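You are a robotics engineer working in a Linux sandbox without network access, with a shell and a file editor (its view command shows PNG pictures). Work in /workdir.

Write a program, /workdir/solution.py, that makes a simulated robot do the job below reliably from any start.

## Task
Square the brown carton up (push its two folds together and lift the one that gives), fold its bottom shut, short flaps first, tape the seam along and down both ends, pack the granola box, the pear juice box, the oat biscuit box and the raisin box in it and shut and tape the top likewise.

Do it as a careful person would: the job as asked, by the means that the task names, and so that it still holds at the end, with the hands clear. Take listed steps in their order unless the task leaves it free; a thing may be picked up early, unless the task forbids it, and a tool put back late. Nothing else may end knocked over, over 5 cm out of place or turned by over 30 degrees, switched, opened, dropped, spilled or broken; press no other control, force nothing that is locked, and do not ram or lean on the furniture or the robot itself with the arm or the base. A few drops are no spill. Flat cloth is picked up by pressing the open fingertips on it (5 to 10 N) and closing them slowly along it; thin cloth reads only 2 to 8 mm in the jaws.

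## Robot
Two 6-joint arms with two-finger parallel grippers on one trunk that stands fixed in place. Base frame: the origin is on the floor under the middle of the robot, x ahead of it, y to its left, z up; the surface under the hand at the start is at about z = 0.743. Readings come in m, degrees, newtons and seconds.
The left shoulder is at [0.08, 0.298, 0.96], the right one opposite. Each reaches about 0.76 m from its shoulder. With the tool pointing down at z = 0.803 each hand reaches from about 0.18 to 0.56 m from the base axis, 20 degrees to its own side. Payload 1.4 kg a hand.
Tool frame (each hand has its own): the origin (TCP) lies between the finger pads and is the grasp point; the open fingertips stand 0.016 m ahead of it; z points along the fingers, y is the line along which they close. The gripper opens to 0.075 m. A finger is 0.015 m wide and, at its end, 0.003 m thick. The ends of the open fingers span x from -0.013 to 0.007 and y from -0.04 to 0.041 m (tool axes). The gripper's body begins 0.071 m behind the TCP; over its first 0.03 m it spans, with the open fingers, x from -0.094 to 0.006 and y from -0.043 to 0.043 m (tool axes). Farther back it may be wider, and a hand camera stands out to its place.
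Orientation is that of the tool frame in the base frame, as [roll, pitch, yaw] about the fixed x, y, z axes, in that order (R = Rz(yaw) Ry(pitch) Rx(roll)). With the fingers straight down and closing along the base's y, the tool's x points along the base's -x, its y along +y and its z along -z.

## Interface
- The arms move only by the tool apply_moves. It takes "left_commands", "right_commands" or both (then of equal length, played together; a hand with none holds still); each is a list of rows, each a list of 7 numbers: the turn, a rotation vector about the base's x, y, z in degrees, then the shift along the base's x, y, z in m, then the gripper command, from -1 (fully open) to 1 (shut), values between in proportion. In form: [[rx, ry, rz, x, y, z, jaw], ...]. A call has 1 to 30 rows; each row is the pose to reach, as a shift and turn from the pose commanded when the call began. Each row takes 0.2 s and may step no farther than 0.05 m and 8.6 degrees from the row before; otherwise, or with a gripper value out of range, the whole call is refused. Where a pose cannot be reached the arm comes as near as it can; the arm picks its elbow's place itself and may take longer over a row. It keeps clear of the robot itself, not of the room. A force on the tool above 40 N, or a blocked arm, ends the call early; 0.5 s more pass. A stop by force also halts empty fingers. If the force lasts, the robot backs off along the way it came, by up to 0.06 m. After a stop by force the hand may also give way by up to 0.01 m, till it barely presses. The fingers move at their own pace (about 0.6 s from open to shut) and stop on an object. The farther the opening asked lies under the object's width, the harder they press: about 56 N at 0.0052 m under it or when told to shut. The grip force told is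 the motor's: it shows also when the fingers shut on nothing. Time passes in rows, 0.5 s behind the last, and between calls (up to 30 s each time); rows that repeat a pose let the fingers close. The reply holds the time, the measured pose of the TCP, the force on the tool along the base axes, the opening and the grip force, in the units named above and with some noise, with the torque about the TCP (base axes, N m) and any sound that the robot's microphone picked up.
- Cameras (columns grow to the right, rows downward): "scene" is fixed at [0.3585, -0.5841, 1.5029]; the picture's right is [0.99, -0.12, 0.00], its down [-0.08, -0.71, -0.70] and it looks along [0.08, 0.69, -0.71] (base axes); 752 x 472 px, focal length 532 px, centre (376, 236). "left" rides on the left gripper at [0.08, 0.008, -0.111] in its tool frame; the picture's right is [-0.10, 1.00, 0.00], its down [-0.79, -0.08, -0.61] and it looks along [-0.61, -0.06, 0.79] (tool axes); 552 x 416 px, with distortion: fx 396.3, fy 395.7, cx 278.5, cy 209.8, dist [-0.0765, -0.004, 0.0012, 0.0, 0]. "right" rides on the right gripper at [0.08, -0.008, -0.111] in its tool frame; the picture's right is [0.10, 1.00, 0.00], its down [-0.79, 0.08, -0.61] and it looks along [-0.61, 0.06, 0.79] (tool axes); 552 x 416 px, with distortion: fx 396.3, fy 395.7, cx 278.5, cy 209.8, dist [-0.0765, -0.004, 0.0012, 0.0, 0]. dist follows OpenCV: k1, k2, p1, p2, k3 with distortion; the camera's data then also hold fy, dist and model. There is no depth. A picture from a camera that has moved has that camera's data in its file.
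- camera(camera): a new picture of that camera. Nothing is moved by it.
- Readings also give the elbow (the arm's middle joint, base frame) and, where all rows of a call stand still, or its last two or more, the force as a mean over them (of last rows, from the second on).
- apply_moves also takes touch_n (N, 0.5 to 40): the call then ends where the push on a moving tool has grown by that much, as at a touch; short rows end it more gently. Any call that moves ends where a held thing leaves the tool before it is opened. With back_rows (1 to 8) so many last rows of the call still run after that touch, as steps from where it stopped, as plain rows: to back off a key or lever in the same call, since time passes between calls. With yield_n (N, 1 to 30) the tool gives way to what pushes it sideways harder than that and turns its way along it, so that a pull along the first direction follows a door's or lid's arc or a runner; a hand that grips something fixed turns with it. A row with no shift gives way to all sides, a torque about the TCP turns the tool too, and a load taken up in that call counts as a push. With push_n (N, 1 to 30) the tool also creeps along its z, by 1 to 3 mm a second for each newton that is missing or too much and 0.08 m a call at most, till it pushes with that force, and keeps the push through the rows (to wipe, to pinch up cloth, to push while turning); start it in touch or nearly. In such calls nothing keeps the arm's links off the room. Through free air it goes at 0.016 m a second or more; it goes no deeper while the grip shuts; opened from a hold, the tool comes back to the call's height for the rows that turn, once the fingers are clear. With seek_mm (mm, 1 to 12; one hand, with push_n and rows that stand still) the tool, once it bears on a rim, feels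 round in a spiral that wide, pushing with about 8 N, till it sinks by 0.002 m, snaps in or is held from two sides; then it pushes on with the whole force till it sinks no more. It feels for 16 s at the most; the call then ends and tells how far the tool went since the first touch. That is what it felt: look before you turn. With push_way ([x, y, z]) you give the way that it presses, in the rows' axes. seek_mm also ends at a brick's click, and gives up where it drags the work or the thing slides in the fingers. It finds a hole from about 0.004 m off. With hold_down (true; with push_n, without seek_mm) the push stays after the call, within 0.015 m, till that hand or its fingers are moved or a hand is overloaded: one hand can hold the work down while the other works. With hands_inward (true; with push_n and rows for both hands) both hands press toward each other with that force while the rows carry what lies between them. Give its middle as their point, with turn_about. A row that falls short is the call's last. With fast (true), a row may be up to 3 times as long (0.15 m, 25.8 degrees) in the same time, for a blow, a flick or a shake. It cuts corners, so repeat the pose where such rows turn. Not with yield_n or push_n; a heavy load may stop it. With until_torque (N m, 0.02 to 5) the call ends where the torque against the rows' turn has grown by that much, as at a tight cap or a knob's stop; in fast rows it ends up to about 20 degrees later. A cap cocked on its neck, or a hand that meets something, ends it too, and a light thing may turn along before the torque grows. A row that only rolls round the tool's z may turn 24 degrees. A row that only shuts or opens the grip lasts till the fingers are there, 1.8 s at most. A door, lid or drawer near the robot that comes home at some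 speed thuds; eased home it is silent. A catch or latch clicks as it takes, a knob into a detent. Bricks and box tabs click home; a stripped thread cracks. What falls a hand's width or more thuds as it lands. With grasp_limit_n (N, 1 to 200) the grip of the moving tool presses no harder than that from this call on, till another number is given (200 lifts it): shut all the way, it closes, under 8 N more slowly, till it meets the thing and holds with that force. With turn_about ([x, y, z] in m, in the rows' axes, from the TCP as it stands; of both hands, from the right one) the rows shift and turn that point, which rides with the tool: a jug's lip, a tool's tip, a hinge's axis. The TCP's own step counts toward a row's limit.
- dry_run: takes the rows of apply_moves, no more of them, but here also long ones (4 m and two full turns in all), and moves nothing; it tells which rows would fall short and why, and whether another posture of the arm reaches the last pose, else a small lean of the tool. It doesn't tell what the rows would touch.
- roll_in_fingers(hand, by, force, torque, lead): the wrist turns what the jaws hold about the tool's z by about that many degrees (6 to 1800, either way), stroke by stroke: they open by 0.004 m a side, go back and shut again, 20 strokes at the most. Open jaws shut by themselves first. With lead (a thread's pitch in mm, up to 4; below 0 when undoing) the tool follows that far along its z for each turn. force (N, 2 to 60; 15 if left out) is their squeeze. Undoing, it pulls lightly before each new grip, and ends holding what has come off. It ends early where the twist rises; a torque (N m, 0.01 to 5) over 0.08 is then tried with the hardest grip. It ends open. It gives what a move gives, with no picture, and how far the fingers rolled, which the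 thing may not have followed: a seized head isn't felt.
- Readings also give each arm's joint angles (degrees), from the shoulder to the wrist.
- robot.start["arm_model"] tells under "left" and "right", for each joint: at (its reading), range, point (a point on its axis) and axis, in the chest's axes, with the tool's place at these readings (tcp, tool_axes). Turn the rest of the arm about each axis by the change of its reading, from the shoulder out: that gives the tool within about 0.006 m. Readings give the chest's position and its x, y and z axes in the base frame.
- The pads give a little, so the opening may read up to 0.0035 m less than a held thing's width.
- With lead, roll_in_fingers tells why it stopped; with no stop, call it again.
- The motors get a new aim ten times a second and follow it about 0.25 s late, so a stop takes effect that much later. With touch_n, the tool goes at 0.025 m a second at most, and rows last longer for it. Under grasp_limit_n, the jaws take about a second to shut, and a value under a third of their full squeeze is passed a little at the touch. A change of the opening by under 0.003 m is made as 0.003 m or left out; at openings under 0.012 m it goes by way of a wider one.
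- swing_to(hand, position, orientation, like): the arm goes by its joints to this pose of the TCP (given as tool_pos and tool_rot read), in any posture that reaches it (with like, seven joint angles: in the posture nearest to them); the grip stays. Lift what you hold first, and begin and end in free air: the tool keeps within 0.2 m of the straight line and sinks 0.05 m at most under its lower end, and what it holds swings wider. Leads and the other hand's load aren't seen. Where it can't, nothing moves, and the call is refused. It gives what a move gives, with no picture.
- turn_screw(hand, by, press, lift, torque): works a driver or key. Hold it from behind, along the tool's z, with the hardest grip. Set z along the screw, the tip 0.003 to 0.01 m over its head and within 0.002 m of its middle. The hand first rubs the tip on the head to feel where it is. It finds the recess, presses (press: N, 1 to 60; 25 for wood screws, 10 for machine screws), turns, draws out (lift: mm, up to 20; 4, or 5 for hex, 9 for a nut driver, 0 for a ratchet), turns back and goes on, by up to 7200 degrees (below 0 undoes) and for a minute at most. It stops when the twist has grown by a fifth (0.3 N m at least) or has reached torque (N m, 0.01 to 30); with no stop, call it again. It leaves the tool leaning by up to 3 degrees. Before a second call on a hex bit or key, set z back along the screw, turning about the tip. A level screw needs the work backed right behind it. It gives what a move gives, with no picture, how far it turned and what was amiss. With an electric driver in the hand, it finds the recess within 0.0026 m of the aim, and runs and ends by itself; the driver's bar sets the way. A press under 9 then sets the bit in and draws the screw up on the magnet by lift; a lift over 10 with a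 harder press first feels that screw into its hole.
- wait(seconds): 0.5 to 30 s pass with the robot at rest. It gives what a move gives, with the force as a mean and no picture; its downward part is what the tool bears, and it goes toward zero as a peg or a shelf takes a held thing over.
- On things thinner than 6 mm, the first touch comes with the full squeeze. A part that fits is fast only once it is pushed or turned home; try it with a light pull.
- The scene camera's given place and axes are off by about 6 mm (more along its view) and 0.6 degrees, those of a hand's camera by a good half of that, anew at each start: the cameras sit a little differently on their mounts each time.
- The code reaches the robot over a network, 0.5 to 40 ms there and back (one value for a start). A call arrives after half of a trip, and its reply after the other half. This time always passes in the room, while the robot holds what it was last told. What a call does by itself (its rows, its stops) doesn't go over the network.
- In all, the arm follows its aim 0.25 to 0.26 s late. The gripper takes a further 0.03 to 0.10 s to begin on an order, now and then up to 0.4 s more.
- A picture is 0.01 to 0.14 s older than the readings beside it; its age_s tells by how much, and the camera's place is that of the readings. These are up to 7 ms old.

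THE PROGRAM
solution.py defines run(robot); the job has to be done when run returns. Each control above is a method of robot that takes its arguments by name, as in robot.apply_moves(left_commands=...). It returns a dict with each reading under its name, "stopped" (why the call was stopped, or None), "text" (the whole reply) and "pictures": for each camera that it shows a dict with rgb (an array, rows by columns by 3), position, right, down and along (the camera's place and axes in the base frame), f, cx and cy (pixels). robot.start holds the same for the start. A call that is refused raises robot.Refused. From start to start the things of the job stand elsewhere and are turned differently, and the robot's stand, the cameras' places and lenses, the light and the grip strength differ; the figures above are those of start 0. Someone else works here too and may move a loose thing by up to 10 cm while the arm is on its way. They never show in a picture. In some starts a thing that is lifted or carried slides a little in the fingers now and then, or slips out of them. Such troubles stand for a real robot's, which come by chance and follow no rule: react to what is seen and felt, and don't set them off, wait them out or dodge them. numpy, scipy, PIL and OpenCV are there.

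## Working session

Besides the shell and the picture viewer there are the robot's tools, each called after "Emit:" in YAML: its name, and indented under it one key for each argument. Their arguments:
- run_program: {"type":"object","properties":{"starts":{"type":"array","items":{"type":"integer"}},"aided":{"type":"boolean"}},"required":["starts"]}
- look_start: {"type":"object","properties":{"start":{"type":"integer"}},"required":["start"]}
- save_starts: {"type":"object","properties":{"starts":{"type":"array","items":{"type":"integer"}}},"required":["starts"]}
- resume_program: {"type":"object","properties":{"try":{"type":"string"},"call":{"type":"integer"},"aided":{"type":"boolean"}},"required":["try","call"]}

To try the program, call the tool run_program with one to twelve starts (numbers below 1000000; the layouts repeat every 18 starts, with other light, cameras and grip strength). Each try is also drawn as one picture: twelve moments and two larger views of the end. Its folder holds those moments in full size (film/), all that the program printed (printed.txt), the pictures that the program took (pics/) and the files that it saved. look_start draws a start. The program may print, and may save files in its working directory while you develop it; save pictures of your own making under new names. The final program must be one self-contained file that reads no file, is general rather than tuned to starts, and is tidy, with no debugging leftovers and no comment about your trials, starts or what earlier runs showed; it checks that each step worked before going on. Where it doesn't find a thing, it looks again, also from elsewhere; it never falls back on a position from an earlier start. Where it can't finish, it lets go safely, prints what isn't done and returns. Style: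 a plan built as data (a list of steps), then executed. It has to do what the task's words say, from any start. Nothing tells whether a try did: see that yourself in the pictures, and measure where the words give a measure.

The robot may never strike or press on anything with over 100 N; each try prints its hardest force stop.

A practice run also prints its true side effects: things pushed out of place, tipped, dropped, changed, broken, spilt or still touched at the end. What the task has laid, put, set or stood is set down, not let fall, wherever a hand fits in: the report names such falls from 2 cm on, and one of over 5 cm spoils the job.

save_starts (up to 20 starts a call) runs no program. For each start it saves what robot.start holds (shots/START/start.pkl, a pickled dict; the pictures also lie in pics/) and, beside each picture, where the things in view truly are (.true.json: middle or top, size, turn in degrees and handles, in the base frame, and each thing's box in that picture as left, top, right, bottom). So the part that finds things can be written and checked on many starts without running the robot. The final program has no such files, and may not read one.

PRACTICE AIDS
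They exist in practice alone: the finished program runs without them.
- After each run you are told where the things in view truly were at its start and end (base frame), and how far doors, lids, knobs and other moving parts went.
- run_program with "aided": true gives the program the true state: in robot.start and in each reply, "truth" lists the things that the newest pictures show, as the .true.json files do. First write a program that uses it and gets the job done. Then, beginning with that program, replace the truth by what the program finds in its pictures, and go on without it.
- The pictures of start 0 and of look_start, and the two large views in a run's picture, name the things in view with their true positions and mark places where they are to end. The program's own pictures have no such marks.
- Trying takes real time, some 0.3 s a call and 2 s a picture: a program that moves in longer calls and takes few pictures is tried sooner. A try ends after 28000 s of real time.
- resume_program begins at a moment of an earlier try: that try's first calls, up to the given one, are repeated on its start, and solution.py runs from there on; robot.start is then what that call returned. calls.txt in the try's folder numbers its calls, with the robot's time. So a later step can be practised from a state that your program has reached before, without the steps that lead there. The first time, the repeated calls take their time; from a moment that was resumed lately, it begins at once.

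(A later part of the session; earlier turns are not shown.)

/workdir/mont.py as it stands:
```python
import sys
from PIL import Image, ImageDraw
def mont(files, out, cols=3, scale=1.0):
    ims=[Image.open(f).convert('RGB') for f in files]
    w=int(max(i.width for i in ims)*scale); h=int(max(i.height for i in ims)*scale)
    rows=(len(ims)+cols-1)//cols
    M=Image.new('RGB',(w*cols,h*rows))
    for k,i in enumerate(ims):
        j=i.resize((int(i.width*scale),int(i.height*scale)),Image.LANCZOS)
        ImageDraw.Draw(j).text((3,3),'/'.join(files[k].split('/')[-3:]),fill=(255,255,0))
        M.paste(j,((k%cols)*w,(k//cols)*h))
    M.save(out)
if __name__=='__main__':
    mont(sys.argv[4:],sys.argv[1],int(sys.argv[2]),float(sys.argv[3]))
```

```bash
cd /workdir && cat show.sh; cat sc.py; ls runs/071_start14/pics | sed -n 50,70p
```

```text
#!/bin/bash
# show.sh [cols scale] : latest run's out.txt + montage of its pictures
d=$(ls -d runs/* | tail -1); echo $d; cut -c1-${W:-260} $d/out.txt
python3 mont.py v/a.png ${1:-4} ${2:-0.65} $(ls $d/pics/*png | grep -v /000 | tail -${N:-12})
import sys,glob
from PIL import Image,ImageDraw
# sc.py cam cols scale l t r b [slice] : crops of the latest run's pictures
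d=sorted(glob.glob('runs/*'))[-1]; F=sorted(glob.glob(d+'/pics/*_%s.png'%sys.argv[1])); c=int(sys.argv[2]); s=float(sys.argv[3]); B=list(map(int,sys.argv[4:8]))
if len(sys.argv)>8: F=eval('F[%s]'%sys.argv[8])
w,h=int((B[2]-B[0])*s),int((B[3]-B[1])*s); M=Image.new('RGB',(w*c,h*-(-len(F)//c)))
for i,f in enumerate(F):
    im=Image.open(f).convert('RGB').crop(B).resize((w,h),Image.LANCZOS); ImageDraw.Draw(im).text((2,2),f.split('/')[-1][:3],fill='yellow'); M.paste(im,(i%c*w,i//c*h))
M.save('v/a.png')
407_left.png
408_right.json
408_right.png
409_scene.json
409_scene.png
411_left.json
411_left.png
412_scene.json
412_scene.png
420_scene.json
420_scene.png
421_left.json
421_left.png
424_scene.json
424_scene.png
425_left.json
425_left.png
427_scene.json
427_scene.png
428_left.json
428_left.png
```

```bash
cd /workdir && d=runs/071_start14; grep -n "" $d/calls.txt | awk '$2>595 && $2<630' | head -40; python3 mont.py v/a.png 3 0.8 $d/pics/4[0-1]*png | tail -1; ls $d/pics/ | grep png | tr '\n' ' '
```

```text
423:423 599.0 s apply_moves
424:424 599.1 s camera
425:425 599.1 s camera
426:426 599.1 s camera
427:427 604.1 s apply_moves
428:428 605.2 s apply_moves
429:429 608.8 s apply_moves
430:430 608.8 s camera
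431:431 611.5 s apply_moves
432:432 611.5 s camera
433:433 611.6 s camera
434:434 611.6 s camera
435:435 613.4 s apply_moves
436:436 616.4 s wait
437:437 616.4 s camera
438:438 616.5 s camera
439:439 616.5 s camera
440:440 618.4 s apply_moves
441:441 621.4 s apply_moves
442:442 627.0 s apply_moves
443:443 627.1 s camera
444:444 627.1 s camera
445:445 627.1 s camera
354_left.png 355_right.png 356_scene.png 358_left.png 359_scene.png 367_scene.png 368_left.png 371_scene.png 372_left.png 374_scene.png 375_left.png 378_left.png 380_left.png 381_right.png 382_scene.png 384_left.png 385_scene.png 394_scene.png 395_left.png 398_scene.png 399_left.png 401_scene.png 402_left.png 405_left.png 407_left.png 408_right.png 409_scene.png 411_left.png 412_scene.png 420_scene.png 421_left.png 424_scene.png 425_left.png 427_scene.png 428_left.png 431_left.png 433_left.png 434_right.png 435_scene.png 437_left.png 438_scene.png 443_left.png 444_scene.png 446_left.png 447_scene.png 455_scene.png 456_left.png 459_scene.png 460_left.png 462_scene.png 463_left.png 466_left.png 468_left.png 469_right.png 470_scene.png 478_left.png 479_right.png 480_scene.png 484_scene.png 486_scene.png 487_left.png 488_right.png 491_scene.png 492_left.png 493_right.png 497_left.png 498_right.png 499_scene.png 506_left.png 507_right.png 508_scene.png 515_left.png 516_right.png 517_scene.png 523_scene.png 524_left.png 526_scene.png 527_left.png 529_scene.png 530_left.png 532_scene.png 533_left.png 535_scene.png 536_left.png 538_scene.png 539_left.png 541_scene.png 542_left.png 544_scene.png 545_left.png 547_scene.png 548_left.png 550_scene.png 551_left.png 553_scene.png 554_left.png 556_scene.png 557_left.png 559_scene.png 560_left.png 562_scene.png 563_left.png 565_scene.png 566_left.png 570_left.png 571_right.png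 572_scene.png 579_left.png 580_right.png 581_scene.png 588_left.png 589_right.png 590_scene.png 597_left.png 598_right.png 599_scene.png 606_left.png 607_right.png 608_scene.png 615_left.png 616_right.png 617_scene.png 624_left.png 625_right.png 626_scene.png 630_left.png 631_right.png 632_scene.png 639_left.png 640_right.png 641_scene.png 648_left.png 649_right.png 650_scene.png 657_left.png 658_right.png 659_scene.png 666_left.png 667_right.png 668_scene.png 675_left.png 676_right.png 677_scene.png 684_left.png 685_right.png 686_scene.png 690_left.png 691_right.png 692_scene.png 699_left.png 700_right.png 701_scene.png 708_left.png 709_right.png 710_scene.png 717_left.png 718_right.png 719_scene.png 726_left.png 727_right.png 728_scene.png 735_left.png 736_right.png 737_scene.png 744_left.png 745_right.png 746_scene.png 753_left.png 754_right.png 755_scene.png 762_left.png 763_right.png 764_scene.png 768_left.png 769_right.png 770_scene.png 777_left.png 778_right.png 779_scene.png 786_left.png 787_right.png 788_scene.png 795_left.png 796_right.png 797_scene.png 804_left.png 805_right.png 806_scene.png 813_left.png 814_right.png 815_scene.png 819_left.png 820_right.png 821_scene.png 
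```

```bash
cd /workdir && d=runs/071_start14/pics; python3 mont.py v/a.png 3 0.85 $d/478_left.png $d/479_right.png $d/480_scene.png $d/484_scene.png $d/486_scene.png $d/487_left.png $d/488_right.png $d/497_left.png $d/498_right.png
```

```text
(no output)
```

View /workdir/v/a.png

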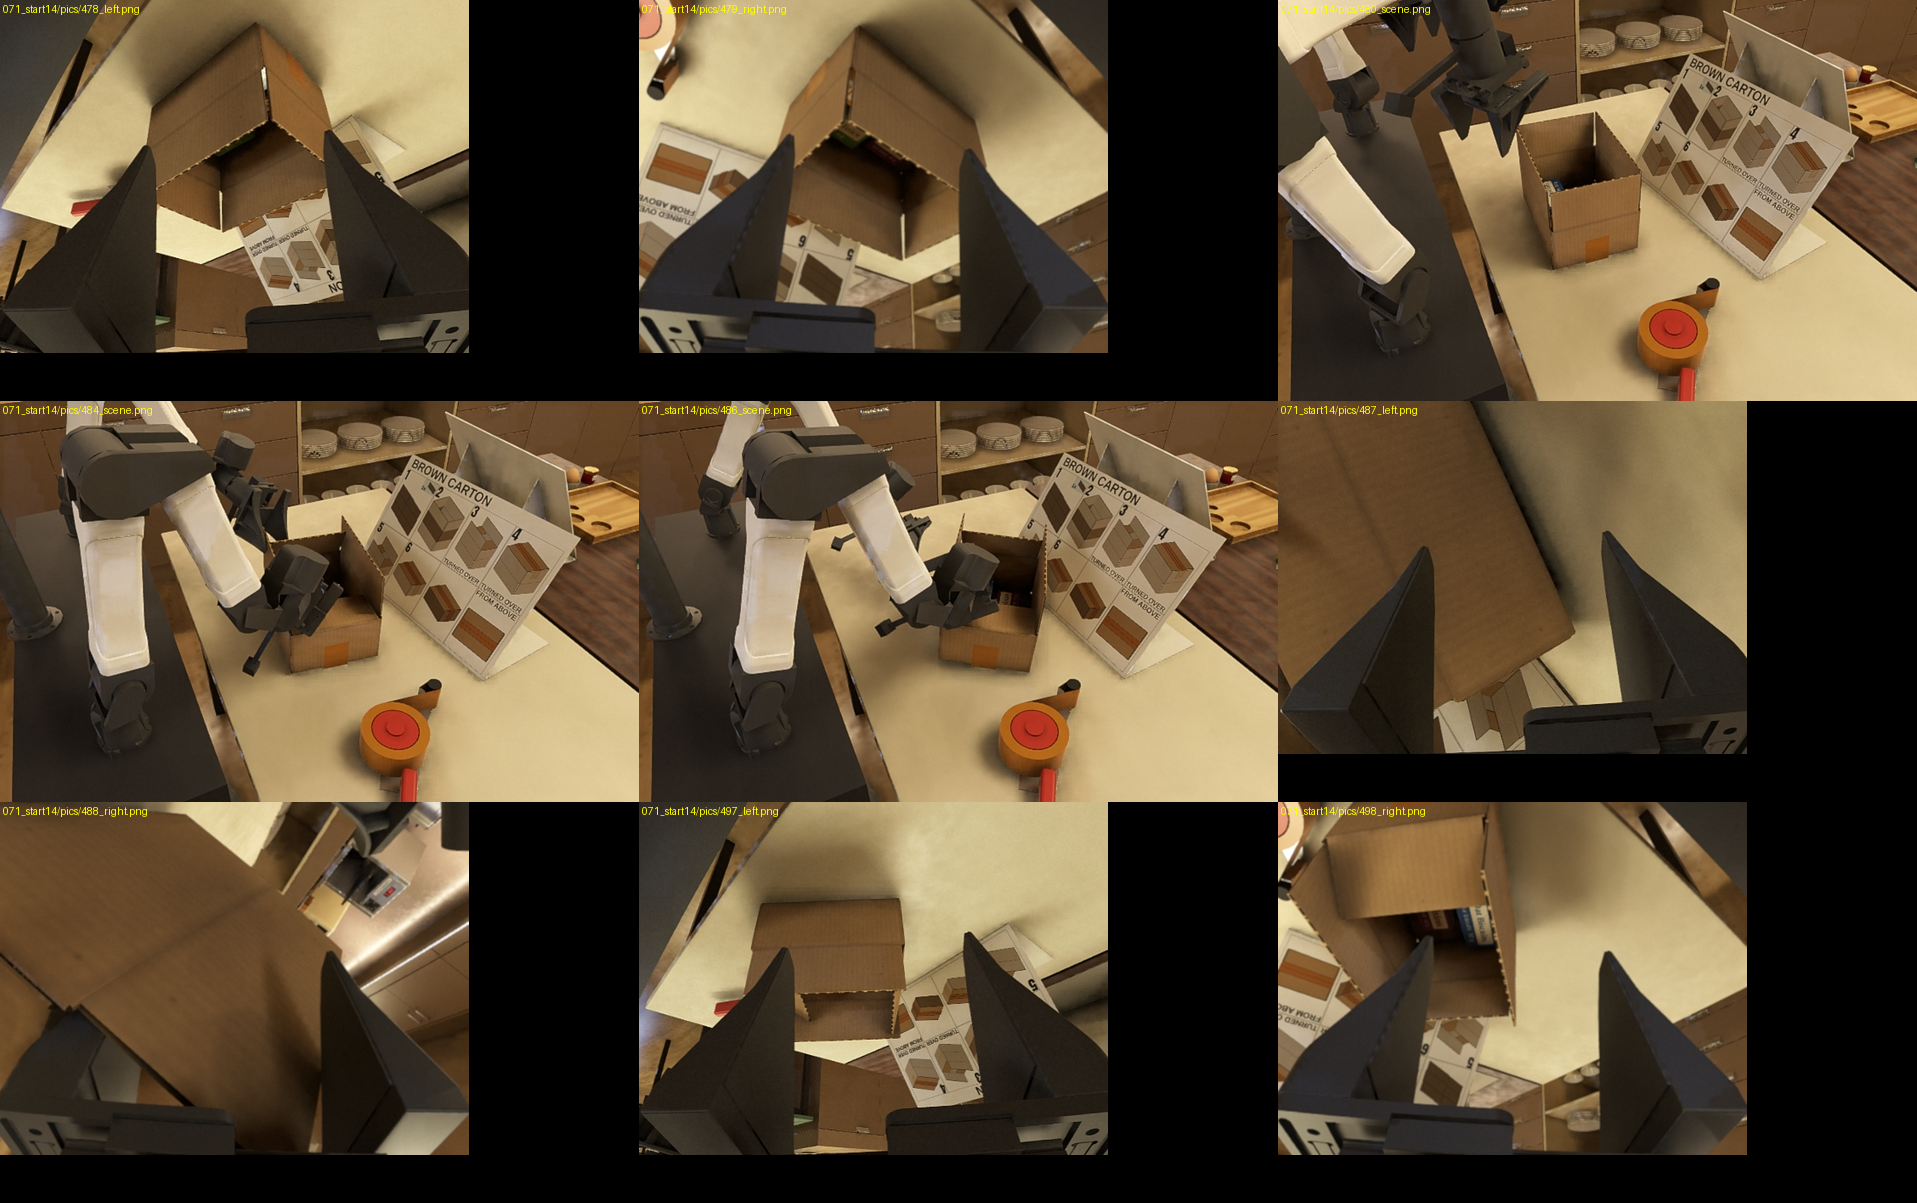

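```bash
cd /workdir && cat dev/harness.py; cat src/e_carton.py; cat src/m_station.py
```

```text
# ---- experiment harness
import os as _os, pickle as _pk, io as _io, contextlib as _cl, traceback as _tb, time as _time, zlib as _zl
np.set_printoptions(precision=3, suppress=True, linewidth=170)
def freeze(x):
    if isinstance(x,dict): return {k:freeze(v) for k,v in x.items() if k not in ('api','pictures') and not callable(v)}
    if isinstance(x,(list,tuple)): return type(x)(freeze(v) for v in x)
    if type(x).__name__ in ('Bench','Robot','Arm','Aim','Eyes','Thing','Carton','Block','View','Fit','Grasp'): return {'__c':type(x).__name__,**freeze({k:v for k,v in vars(x).items() if k not in ('tones','free')})}
    return x
def thaw(x):
    if isinstance(x,(list,tuple)): return type(x)(thaw(v) for v in x)
    if not isinstance(x,dict): return x
    d={k:thaw(v) for k,v in x.items() if k!='__c'}
    if '__c' not in x: return d
    o=object.__new__(globals()[x['__c']]); vars(o).update(d); return o
class Spy:
    """logs calls, keeps truth"""
    def __init__(s,api):
        s.api=api; s.Refused=api.Refused; s.start=api.start; s.T={}; s.fresh={}; s.now={}; s.log=[]; s.bot=None; s.verbose=False; s.pics=[]; s.looks=[]; s.fake=type(api).__name__=='Fake'
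        if 'left_tool_pos' not in s.start: s.start=api.wait(seconds=0.5)
        s.note(s.start); s.t=s.start['time_s']
    def note(s,r):
        s.fresh={x['name']:x for x in r.get('truth') or []}; s.T.update(s.fresh)
    def camera(s,**k):
        r=s.api.camera(**k); s.note(r); s.now.update(s.fresh); s.pics.append([k['camera'],s.t,dict(s.fresh)]); return r
    def __getattr__(s,n):
        def f(**k):
            r=getattr(s.api,n)(**k); s.t=r.get('time_s',s.t); s.now={}
            ex=[l for l in r['text'].split('\n') if not l.startswith(('left_','right_','chest','time_s','left joints','right joints','stops so far'))]
            if ex and 'heard: rip' not in ex[0]: print('   !! %.1f'%s.t,n,ex)
            if n=='apply_moves' and s.verbose and not s.fake:
                for h in SIDE:
                    if h+'_commands' in k:
                        a=s.bot.arms[h]; R=Rotation.from_euler('xyz',r[h+'_tool_rot'],degrees=True).as_matrix(); p=vec(*r[h+'_tool_pos']); q=inverse(h,p,R)[0]; p=p+R@a.twist@a.aim.point
                        print('  t=%.1f'%s.t,h[0],p,'err',((p-a.aim.p)*1000).round(),'F',np.round(r[h+'_wrist_force']),'op',r[h+'_opening'])
            return r
        return f
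def mark(B,name):
    a=B.robot.api; a.log.append((name,a.t,_pk.dumps((freeze(B),a.T)))); print('== mark',name,a.t,'cpu %.0f'%(_time.process_time()-_T0))
def truth_of(T,c):
    """true centre (xy), yaw, skew near the believed carton c"""
    g=lambda n:T.get('brown carton'+n); P=lambda n:vec(*g(n)['centre']); o={}
    for a,b in (('',' back wall'),(' left wall',' right wall')):
        if g(a) and g(b): o['p']=(P(a)+P(b))/2
    for n in (' left wall',' right wall'):
        if g(n) and 'now' in g(n): o['wall']=g(n)['now']
    if g(' back wall') and 'wall' not in o: o['wall']=180-g(' back wall')['now']
    for n in (' front top flap',' back top flap',' front bottom flap',' back bottom flap'):
        if g(n) and 'axis' in g(n): o['yaw']=c.yaw+wrap(heading(vec(*g(n)['axis']))-90-c.yaw,180)
    if 'p' not in o and 'yaw' in o:
        for n in (' left wall',' right wall'):
            if g(n): d=direction(o['yaw']+90); o['p']=P(n)-d*np.sign((P(n)-c.centre)@d)*0.12
    return o
def flaps_of(T): return ' '.join('%s=%g'%(''.join(w[0] for w in n.split()[2:4]),round(t['now'])) for n,t in sorted(T.items()) if 'now' in t and abs(t['now'])>1.5 and 'flap' in n)
def report(B,fit=None):
    a=B.robot.api; c=B.carton; o=truth_of(a.now,c)
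    print('   %s#%d t=%.0f'%('see' if fit else 'peek',len(a.pics),a.t),*((c.place[:2],'yaw %.0f skew %.0f'%(c.yaw,c.skew),' '.join('%s%.0f'%(k[0],v) for k,v in c.flaps.items()),'sup %.2f/%d'%(fit.support,fit.evidence)) if fit else ()),
          '| err',((c.centre-o['p'])*1000).round() if 'p' in o else '?','%.0f'%(c.yaw-o['yaw']) if 'yaw' in o else '?','wall',o.get('wall'),flaps_of(a.now))
def peek(B,*cams):
    if B.robot.api.fake: return
    for c in cams or ('scene',): B.view(c)
    report(B)
_view=Bench.view
def _v(B,camera):
    v=_view(B,camera); a=B.robot.api; a.pics[-1].append(dict(op=B.robot.opening(camera) if camera in SIDE else 0,balls=v.balls,white=B.eyes.white[camera].copy(),error=B.eyes.error[camera].copy(),carton=freeze(B.carton),things=freeze(B.things))); return v
Bench.view=_v
_glance=Bench.glance
def _g(B,*a,**k):
    api=B.robot.api
    if api.fake: return [],Fit(0,np.zeros((3,6)),1,100)
    api.looks.append((len(api.pics),freeze((B.carton,a,k)))); fit=None
    try: views,fit=_glance(B,*a,**k)
    finally: report(B,fit)
    return views,fit
Bench.glance=_g
def errs_of(B):
    T=B.robot.api.T; o=[]
    for n,t in B.things.items():
        x=T.get({GUN:'red tape gun'}.get(n,n))
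        if x: o.append('%s %.0f,%.0f,%.0f'%(n[:4],*(t.place-vec(*x['centre']))[:2]*1000,wrap(t.yaw-x['yaw'],180 if 'box' in n else 360)))
    return ' | '.join(o)+''.join(' | z %.0f'%((B.z-x['foot_top_z'][0])*1000) for n,x in T.items() if 'pear' in n)
def run(api):
    global _T0; _T0=_time.process_time()
    spy=Spy(api); B=Bench(spy); f=_io.StringIO(); done=None
    if 'STATE' in globals():
        done,blob=STATE; S,T=_pk.loads(_zl.decompress(blob)); spy.T={**T,**spy.T}; old=thaw(S)
        for h in SIDE: vars(B.robot.arms[h]).update(vars(old.robot.arms[h]))
        del old.robot; vars(old).pop('stations',0); vars(B).update(vars(old))
    spy.bot=B.robot
    if spy.fake: api.prepare(B)
    with _cl.redirect_stdout(f):
        try: main(B,done)
        except Exception: print(''.join([l[:170]+'\n' for l in _tb.format_exc().splitlines() if l.strip(' ~^')][-7:]))
        mark(B,'end')
    if spy.fake: print(f.getvalue()[-int(_os.environ.get('V',1500)):] if 'V' in _os.environ or 'Error' in f.getvalue() or 'Failed' in f.getvalue() else 'kinematics ok, cpu %.0f'%(_time.process_time()-_T0)); return
    open('out.txt','w').write(f.getvalue()); _pk.dump(spy.log,open('log.pkl','wb')); _pk.dump((spy.pics,spy.looks),open('pics.pkl','wb'))
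NAMES='survey square stand shorts longs tape flip pack1 pack2 pack3 pack4 shorts2 longs2 tape2 home clear'.split()
def main(B,done):
    for n,step in list(zip(NAMES,PLAN))[NAMES.index(done)+1 if done in NAMES else 0:]:
        if not carry_out(B,*step): print('GAVE UP (Failed) at',n); break
        mark(B,n)
        if n=='survey': print(errs_of(B),{h:to_rotvec(a.twist).round(1) for h,a in B.robot.arms.items()}); report(B)
        if n==globals().get('UNTIL'): break

def roller_report(r,m,miss):
    B=r.bench; a=B.robot.api
    if a.fake: return
    if m[2]%90==0: B.view('left'); B.view('scene')
    R=B.carton.R; o=truth_of(a.now,B.carton); mm=lambda v:(v@R*1000).round().astype(int); g=a.now.get('red tape gun'); p,Rr=B.robot.reading('right')
    print('   roll',m,'miss',mm(miss),'felt',mm(r.felt),'trim',mm(r.trim),'moved',mm(o['p']-B.carton.centre) if 'p' in o else '','%.0f'%(o.get('yaw',np.nan)-B.carton.yaw),
          'gun',mm(vec(*g['centre'])-p-Rr@B.robot.arms['right'].twist@TAPING.in_tool(vec(0,0,.029))) if g else '',' '.join(x for x in flaps_of(a.now).split() if x[-3:]!='=90'),B.robot.heard.replace('heard:','')); B.robot.heard=''
def felt(r,h):
    a=r.arms[h]; q=inverse(h,*r.reading(h))[0]; lag=inverse(h,a.command.p,a.command.R)[0]-q
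    J=np.array([lean_for(h,q,e,a.aim.point) for e in np.eye(3)]).T
    return np.linalg.lstsq(J/friction(q)[:,None],lag/friction(q),rcond=None)[0]
def tips(B,*x):
    c=B.carton; o=truth_of(B.robot.api.now,c); p0=o.get('p',c.centre); r=B.robot
    if not r.api.fake: print('      ',np.round(x,1),' | '.join('%s at %s miss %s F %s'%(h[0],(((r.place(h)-p0)@c.R-UP*HEIGHT/2)*1000).round(),((r.place(h)-r.aim(h).p)@c.R*1000).round(),(felt(r,h)@c.R).round(1)) for h in SIDE))

def packed_report(B):
    T=B.robot.api.now
    print('     packed:',*['%s %s yaw %.0f tilt %s |'%(n[:4],((vec(*T[n]['centre'])-B.carton.centre)@B.carton.R*1000).round(),wrap(T[n]['yaw']-B.carton.yaw-90,180),T[n].get('tilt')) for n in B.packed if n in T])

def traced(name,say,after=False):
    f=globals()[name]
    def g(*a,**k):
        if not after: print('  >',name,say(*a))
        r=f(*a,**k)
        if after: print('  >',name,say(r,*a))
        return r
    globals()[name]=g
_at=lambda t:'(%.2f %.2f %.0f)'%(*t.place[:2],t.yaw)
_gr=lambda g:'off %.3f dip %.0f'%(g.p[0],np.degrees(np.arcsin(-g.R[2,2])))
traced('choose_station',lambda r,B,u,f:'%s -> %s spare %.3f'%(_at(B.carton),_at(r[0]),f(B.imagined(),r[0])),True)
traced('plan_shift',lambda r,B,g:'%s -> %s'%(_at(B.carton),_at(r[1][-1])),True)
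traced('drag_box',lambda r,B,b:'%s %s -> %s'%(b.name,_at(b),_at(B.things[b.name])),True)
traced('pick_up',lambda B,h,n,g:'%s %s %s'%(n,_at(B.things[n]),_gr(g)))
traced('put_down',lambda B,h,g,t:_at(t))


# ---------------------------------------------------------------- the carton

WALLS = {'near': 180, 'far': 0, 'left': 90, 'right': -90}       # where each wall faces, in the carton's axes
LONG_FLAPS = ('near', 'far')
FOLDED_FLAT = -88.0


@dataclass
class Carton:
    """The carton's own x runs across it, y along its seam and z toward the end that is being closed."""
    place: np.ndarray             # on the table, under the middle of its body
    yaw: float = 0.0              # 0 with the seam running from the robot's right to its left
    tip: float = -90.0            # 0 with that end up, -90 with it toward the robot, -180 with it down
    skew: float = FOLDED_FLAT     # 0 when it is square
    based: bool = False           # whether the other end is taped shut
    flaps: dict = field(default_factory=lambda: dict.fromkeys(WALLS, 0.0))     # 0 open, 90 shut

    @property
    def flat(self):
        return self.skew < -80

    @property
    def R(self):
        return Rz(self.yaw) @ Ry(self.tip)

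    @property
    def centre(self):
        below = HEIGHT / 2 + (CARD / 2 if self.based and self.tip >= -90 else FLAP)
        across = WIDTH / 2 * cos(self.skew) + CARD / 2
        return self.place + UP * (below * abs(cos(self.tip)) + across * abs(sin(self.tip)))

    def at(self, x, y, z):
        return self.centre + turned(self.R, vec(x, y, z))

    def moved(self, by):
        return replace(self, place=self.place + by)

    def folded(self, **angles):
        return replace(self, flaps={**self.flaps, **angles})

    def shut(self):
        return self.folded(**dict.fromkeys(WALLS, 90.0))

    def toward(self, goal, shift, turn):
        return replace(self, place=self.place + (goal.place - self.place) * shift,
                       yaw=self.yaw + (goal.yaw - self.yaw) * turn, tip=self.tip + (goal.tip - self.tip) * turn)

    def wall(self, name):
        """In the carton's axes: a wall's middle, its normal, half its breadth, and the way to its upper crease."""
        if name in LONG_FLAPS:
            side = cos(WALLS[name])
            return side * WIDTH / 2 * Rz(self.skew)[:, 0], side * EX, LENGTH / 2 * EY, HEIGHT / 2 * UP
        along, out, _ = Rz(self.skew).T
        return SIDE[name] * LENGTH / 2 * EY, SIDE[name] * out, WIDTH / 2 * along, (HEIGHT / 2 - CARD) * UP

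    def on_flap(self, name, angle, radius, along=0.0):
        """A point on the outside of a flap that stands at an angle, and the flap's normal."""
        middle, out, half, up = self.wall(name)
        normal = out * cos(angle) + UP * sin(angle)
        local = middle + up + unit(half) * along + (UP * cos(angle) - out * sin(angle)) * radius + normal * CARD / 2
        return self.centre + self.R @ local, self.R @ normal

    def panels(self):
        """For each wall: itself, its flap at the end being closed, and its other flap."""
        parts = []
        for name, angle in self.flaps.items():
            middle, out, half, up = self.wall(name)
            crease = half - 0.003 * unit(half)
            parts += [panel(middle - half - up, 2 * half, 2 * up),
                      panel(middle - crease + up, 2 * crease, FLAP * (UP * cos(angle) - out * sin(angle))),
                      panel(middle - crease - up, 2 * crease, -FLAP * (out if self.based else UP))]
        return self.centre + np.array(parts) @ self.R.T

    def blocks(self, solid=True):
        if self.flat:
            return [replace(Thing(FLAT, self.place, self.yaw - 90).blocks()[0], touchable=True)]
        blocks = [Block(self.centre, self.R, vec(WIDTH * cos(self.skew), LENGTH, HEIGHT), True)] if solid else []
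        for a, b, c, d in self.panels():
            x, y = unit(b - a), unit(d - a)
            blocks.append(Block((a + c) / 2, np.array([x, y, np.cross(x, y)]).T, vec(norm(b - a), norm(d - a), CARD), True))
        return blocks

    def half_extent(self):
        """Half the size of its footprint, across and along the seam."""
        across = HEIGHT / 2 + FLAP if self.tip == -90 else WIDTH / 2
        return vec(across, LENGTH / 2 + WIDTH / 2 * abs(sin(self.skew)), 0)

    def footprint(self):
        return Block(self.place, Rz(self.yaw), 2 * self.half_extent() + UP)

    def outline(self):
        x, y = combinations(np.linspace(-1, 1, 7), np.linspace(-1, 1, 11))
        return self.place + turned(Rz(self.yaw), vec(x, y, 0) * self.half_extent())

    def fitted(self, views, doubt, view_doubt):
        """The carton moved and folded to where its edges are seen; doubt is for place, yaw, skew and flaps."""
        def changed(x):
            return replace(self, place=self.place + x[:3], yaw=self.yaw + x[3], skew=self.skew + x[4],
                           flaps={name: angle + by for (name, angle), by in zip(self.flaps.items(), x[5:])})

        place, yaw, skew, flaps = doubt
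        fit = fit_model(views, lambda x: changed(x).panels(), np.zeros(9), [place, place, 0.002, yaw, skew] + [flaps] * 4,
                        view_doubt, lambda tones: looks_like('card', tones))
        return changed(fit.values), fit


# ---------------------------------------------------------------- making room for a piece of work

def choose_station(bench, usual, room_for):
    """Where a piece of work is best done, and a test for whether a box hinders it there.

    usual is the (x, y, yaw) that suits the arms; room_for(bench, carton) gives the room that the work has to spare.
    """
    carton, bare = bench.carton, bench.imagined()

    def hinders(station, spare, box):
        with_box = bench.imagined(box)
        gaps = [distance_to(box.blocks(), carton.toward(station, k, k).outline() + 0.02 * UP).min() for k in np.linspace(0, 1, 5)]
        return min(gaps) < min(0.02, gaps[0] - 0.002) or room_for(with_box, station) < min(spare - 0.001, 0.012)

    options = [(0.05 + math.hypot(x, y) + 0.003 * abs(turn),
                replace(carton, place=vec(usual[0] + x, usual[1] + y, bench.z), yaw=usual[2] + turn))
               for x, y, turn in zip(*combinations(np.arange(-3, 5) * 0.03, np.arange(-5, 7) * 0.04, range(-30, 31, 10)))]
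    least, best = math.inf, None
    for cost, station in [(0.0, carton)] + sorted(options, key=lambda option: option[0]):
        if cost > least or bare.free_round(station) < (0.005 if station is carton else 0.02):
            continue
        spare = room_for(bare, station)
        cost += 10 * max(0.0, 0.016 - spare)
        if spare > 0 and cost < least:
            test = functools.partial(hinders, station, spare)
            cost += 0.07 * sum(map(test, bench.loose_boxes()))
            if cost < least:
                least, best = cost, (station, test)
    if best is None:
        raise Failed('there is no place on the table for this work')
    return best


def bring_carton(bench, usual, room_for):
    """Bring the carton to where a piece of work can be done, and clear away the boxes that hinder it."""
    for tolerance in (0.03, 0.015, 0.01):
        station, hinders = choose_station(bench, usual, room_for)
        for box in filter(hinders, bench.loose_boxes()):
            move_box(bench, box.name, lambda moved: not hinders(moved))
        shift_carton(bench, station, tolerance)
        if room_for(bench, bench.carton) > 0:
            return
    raise Failed('there is no room for this work')
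```

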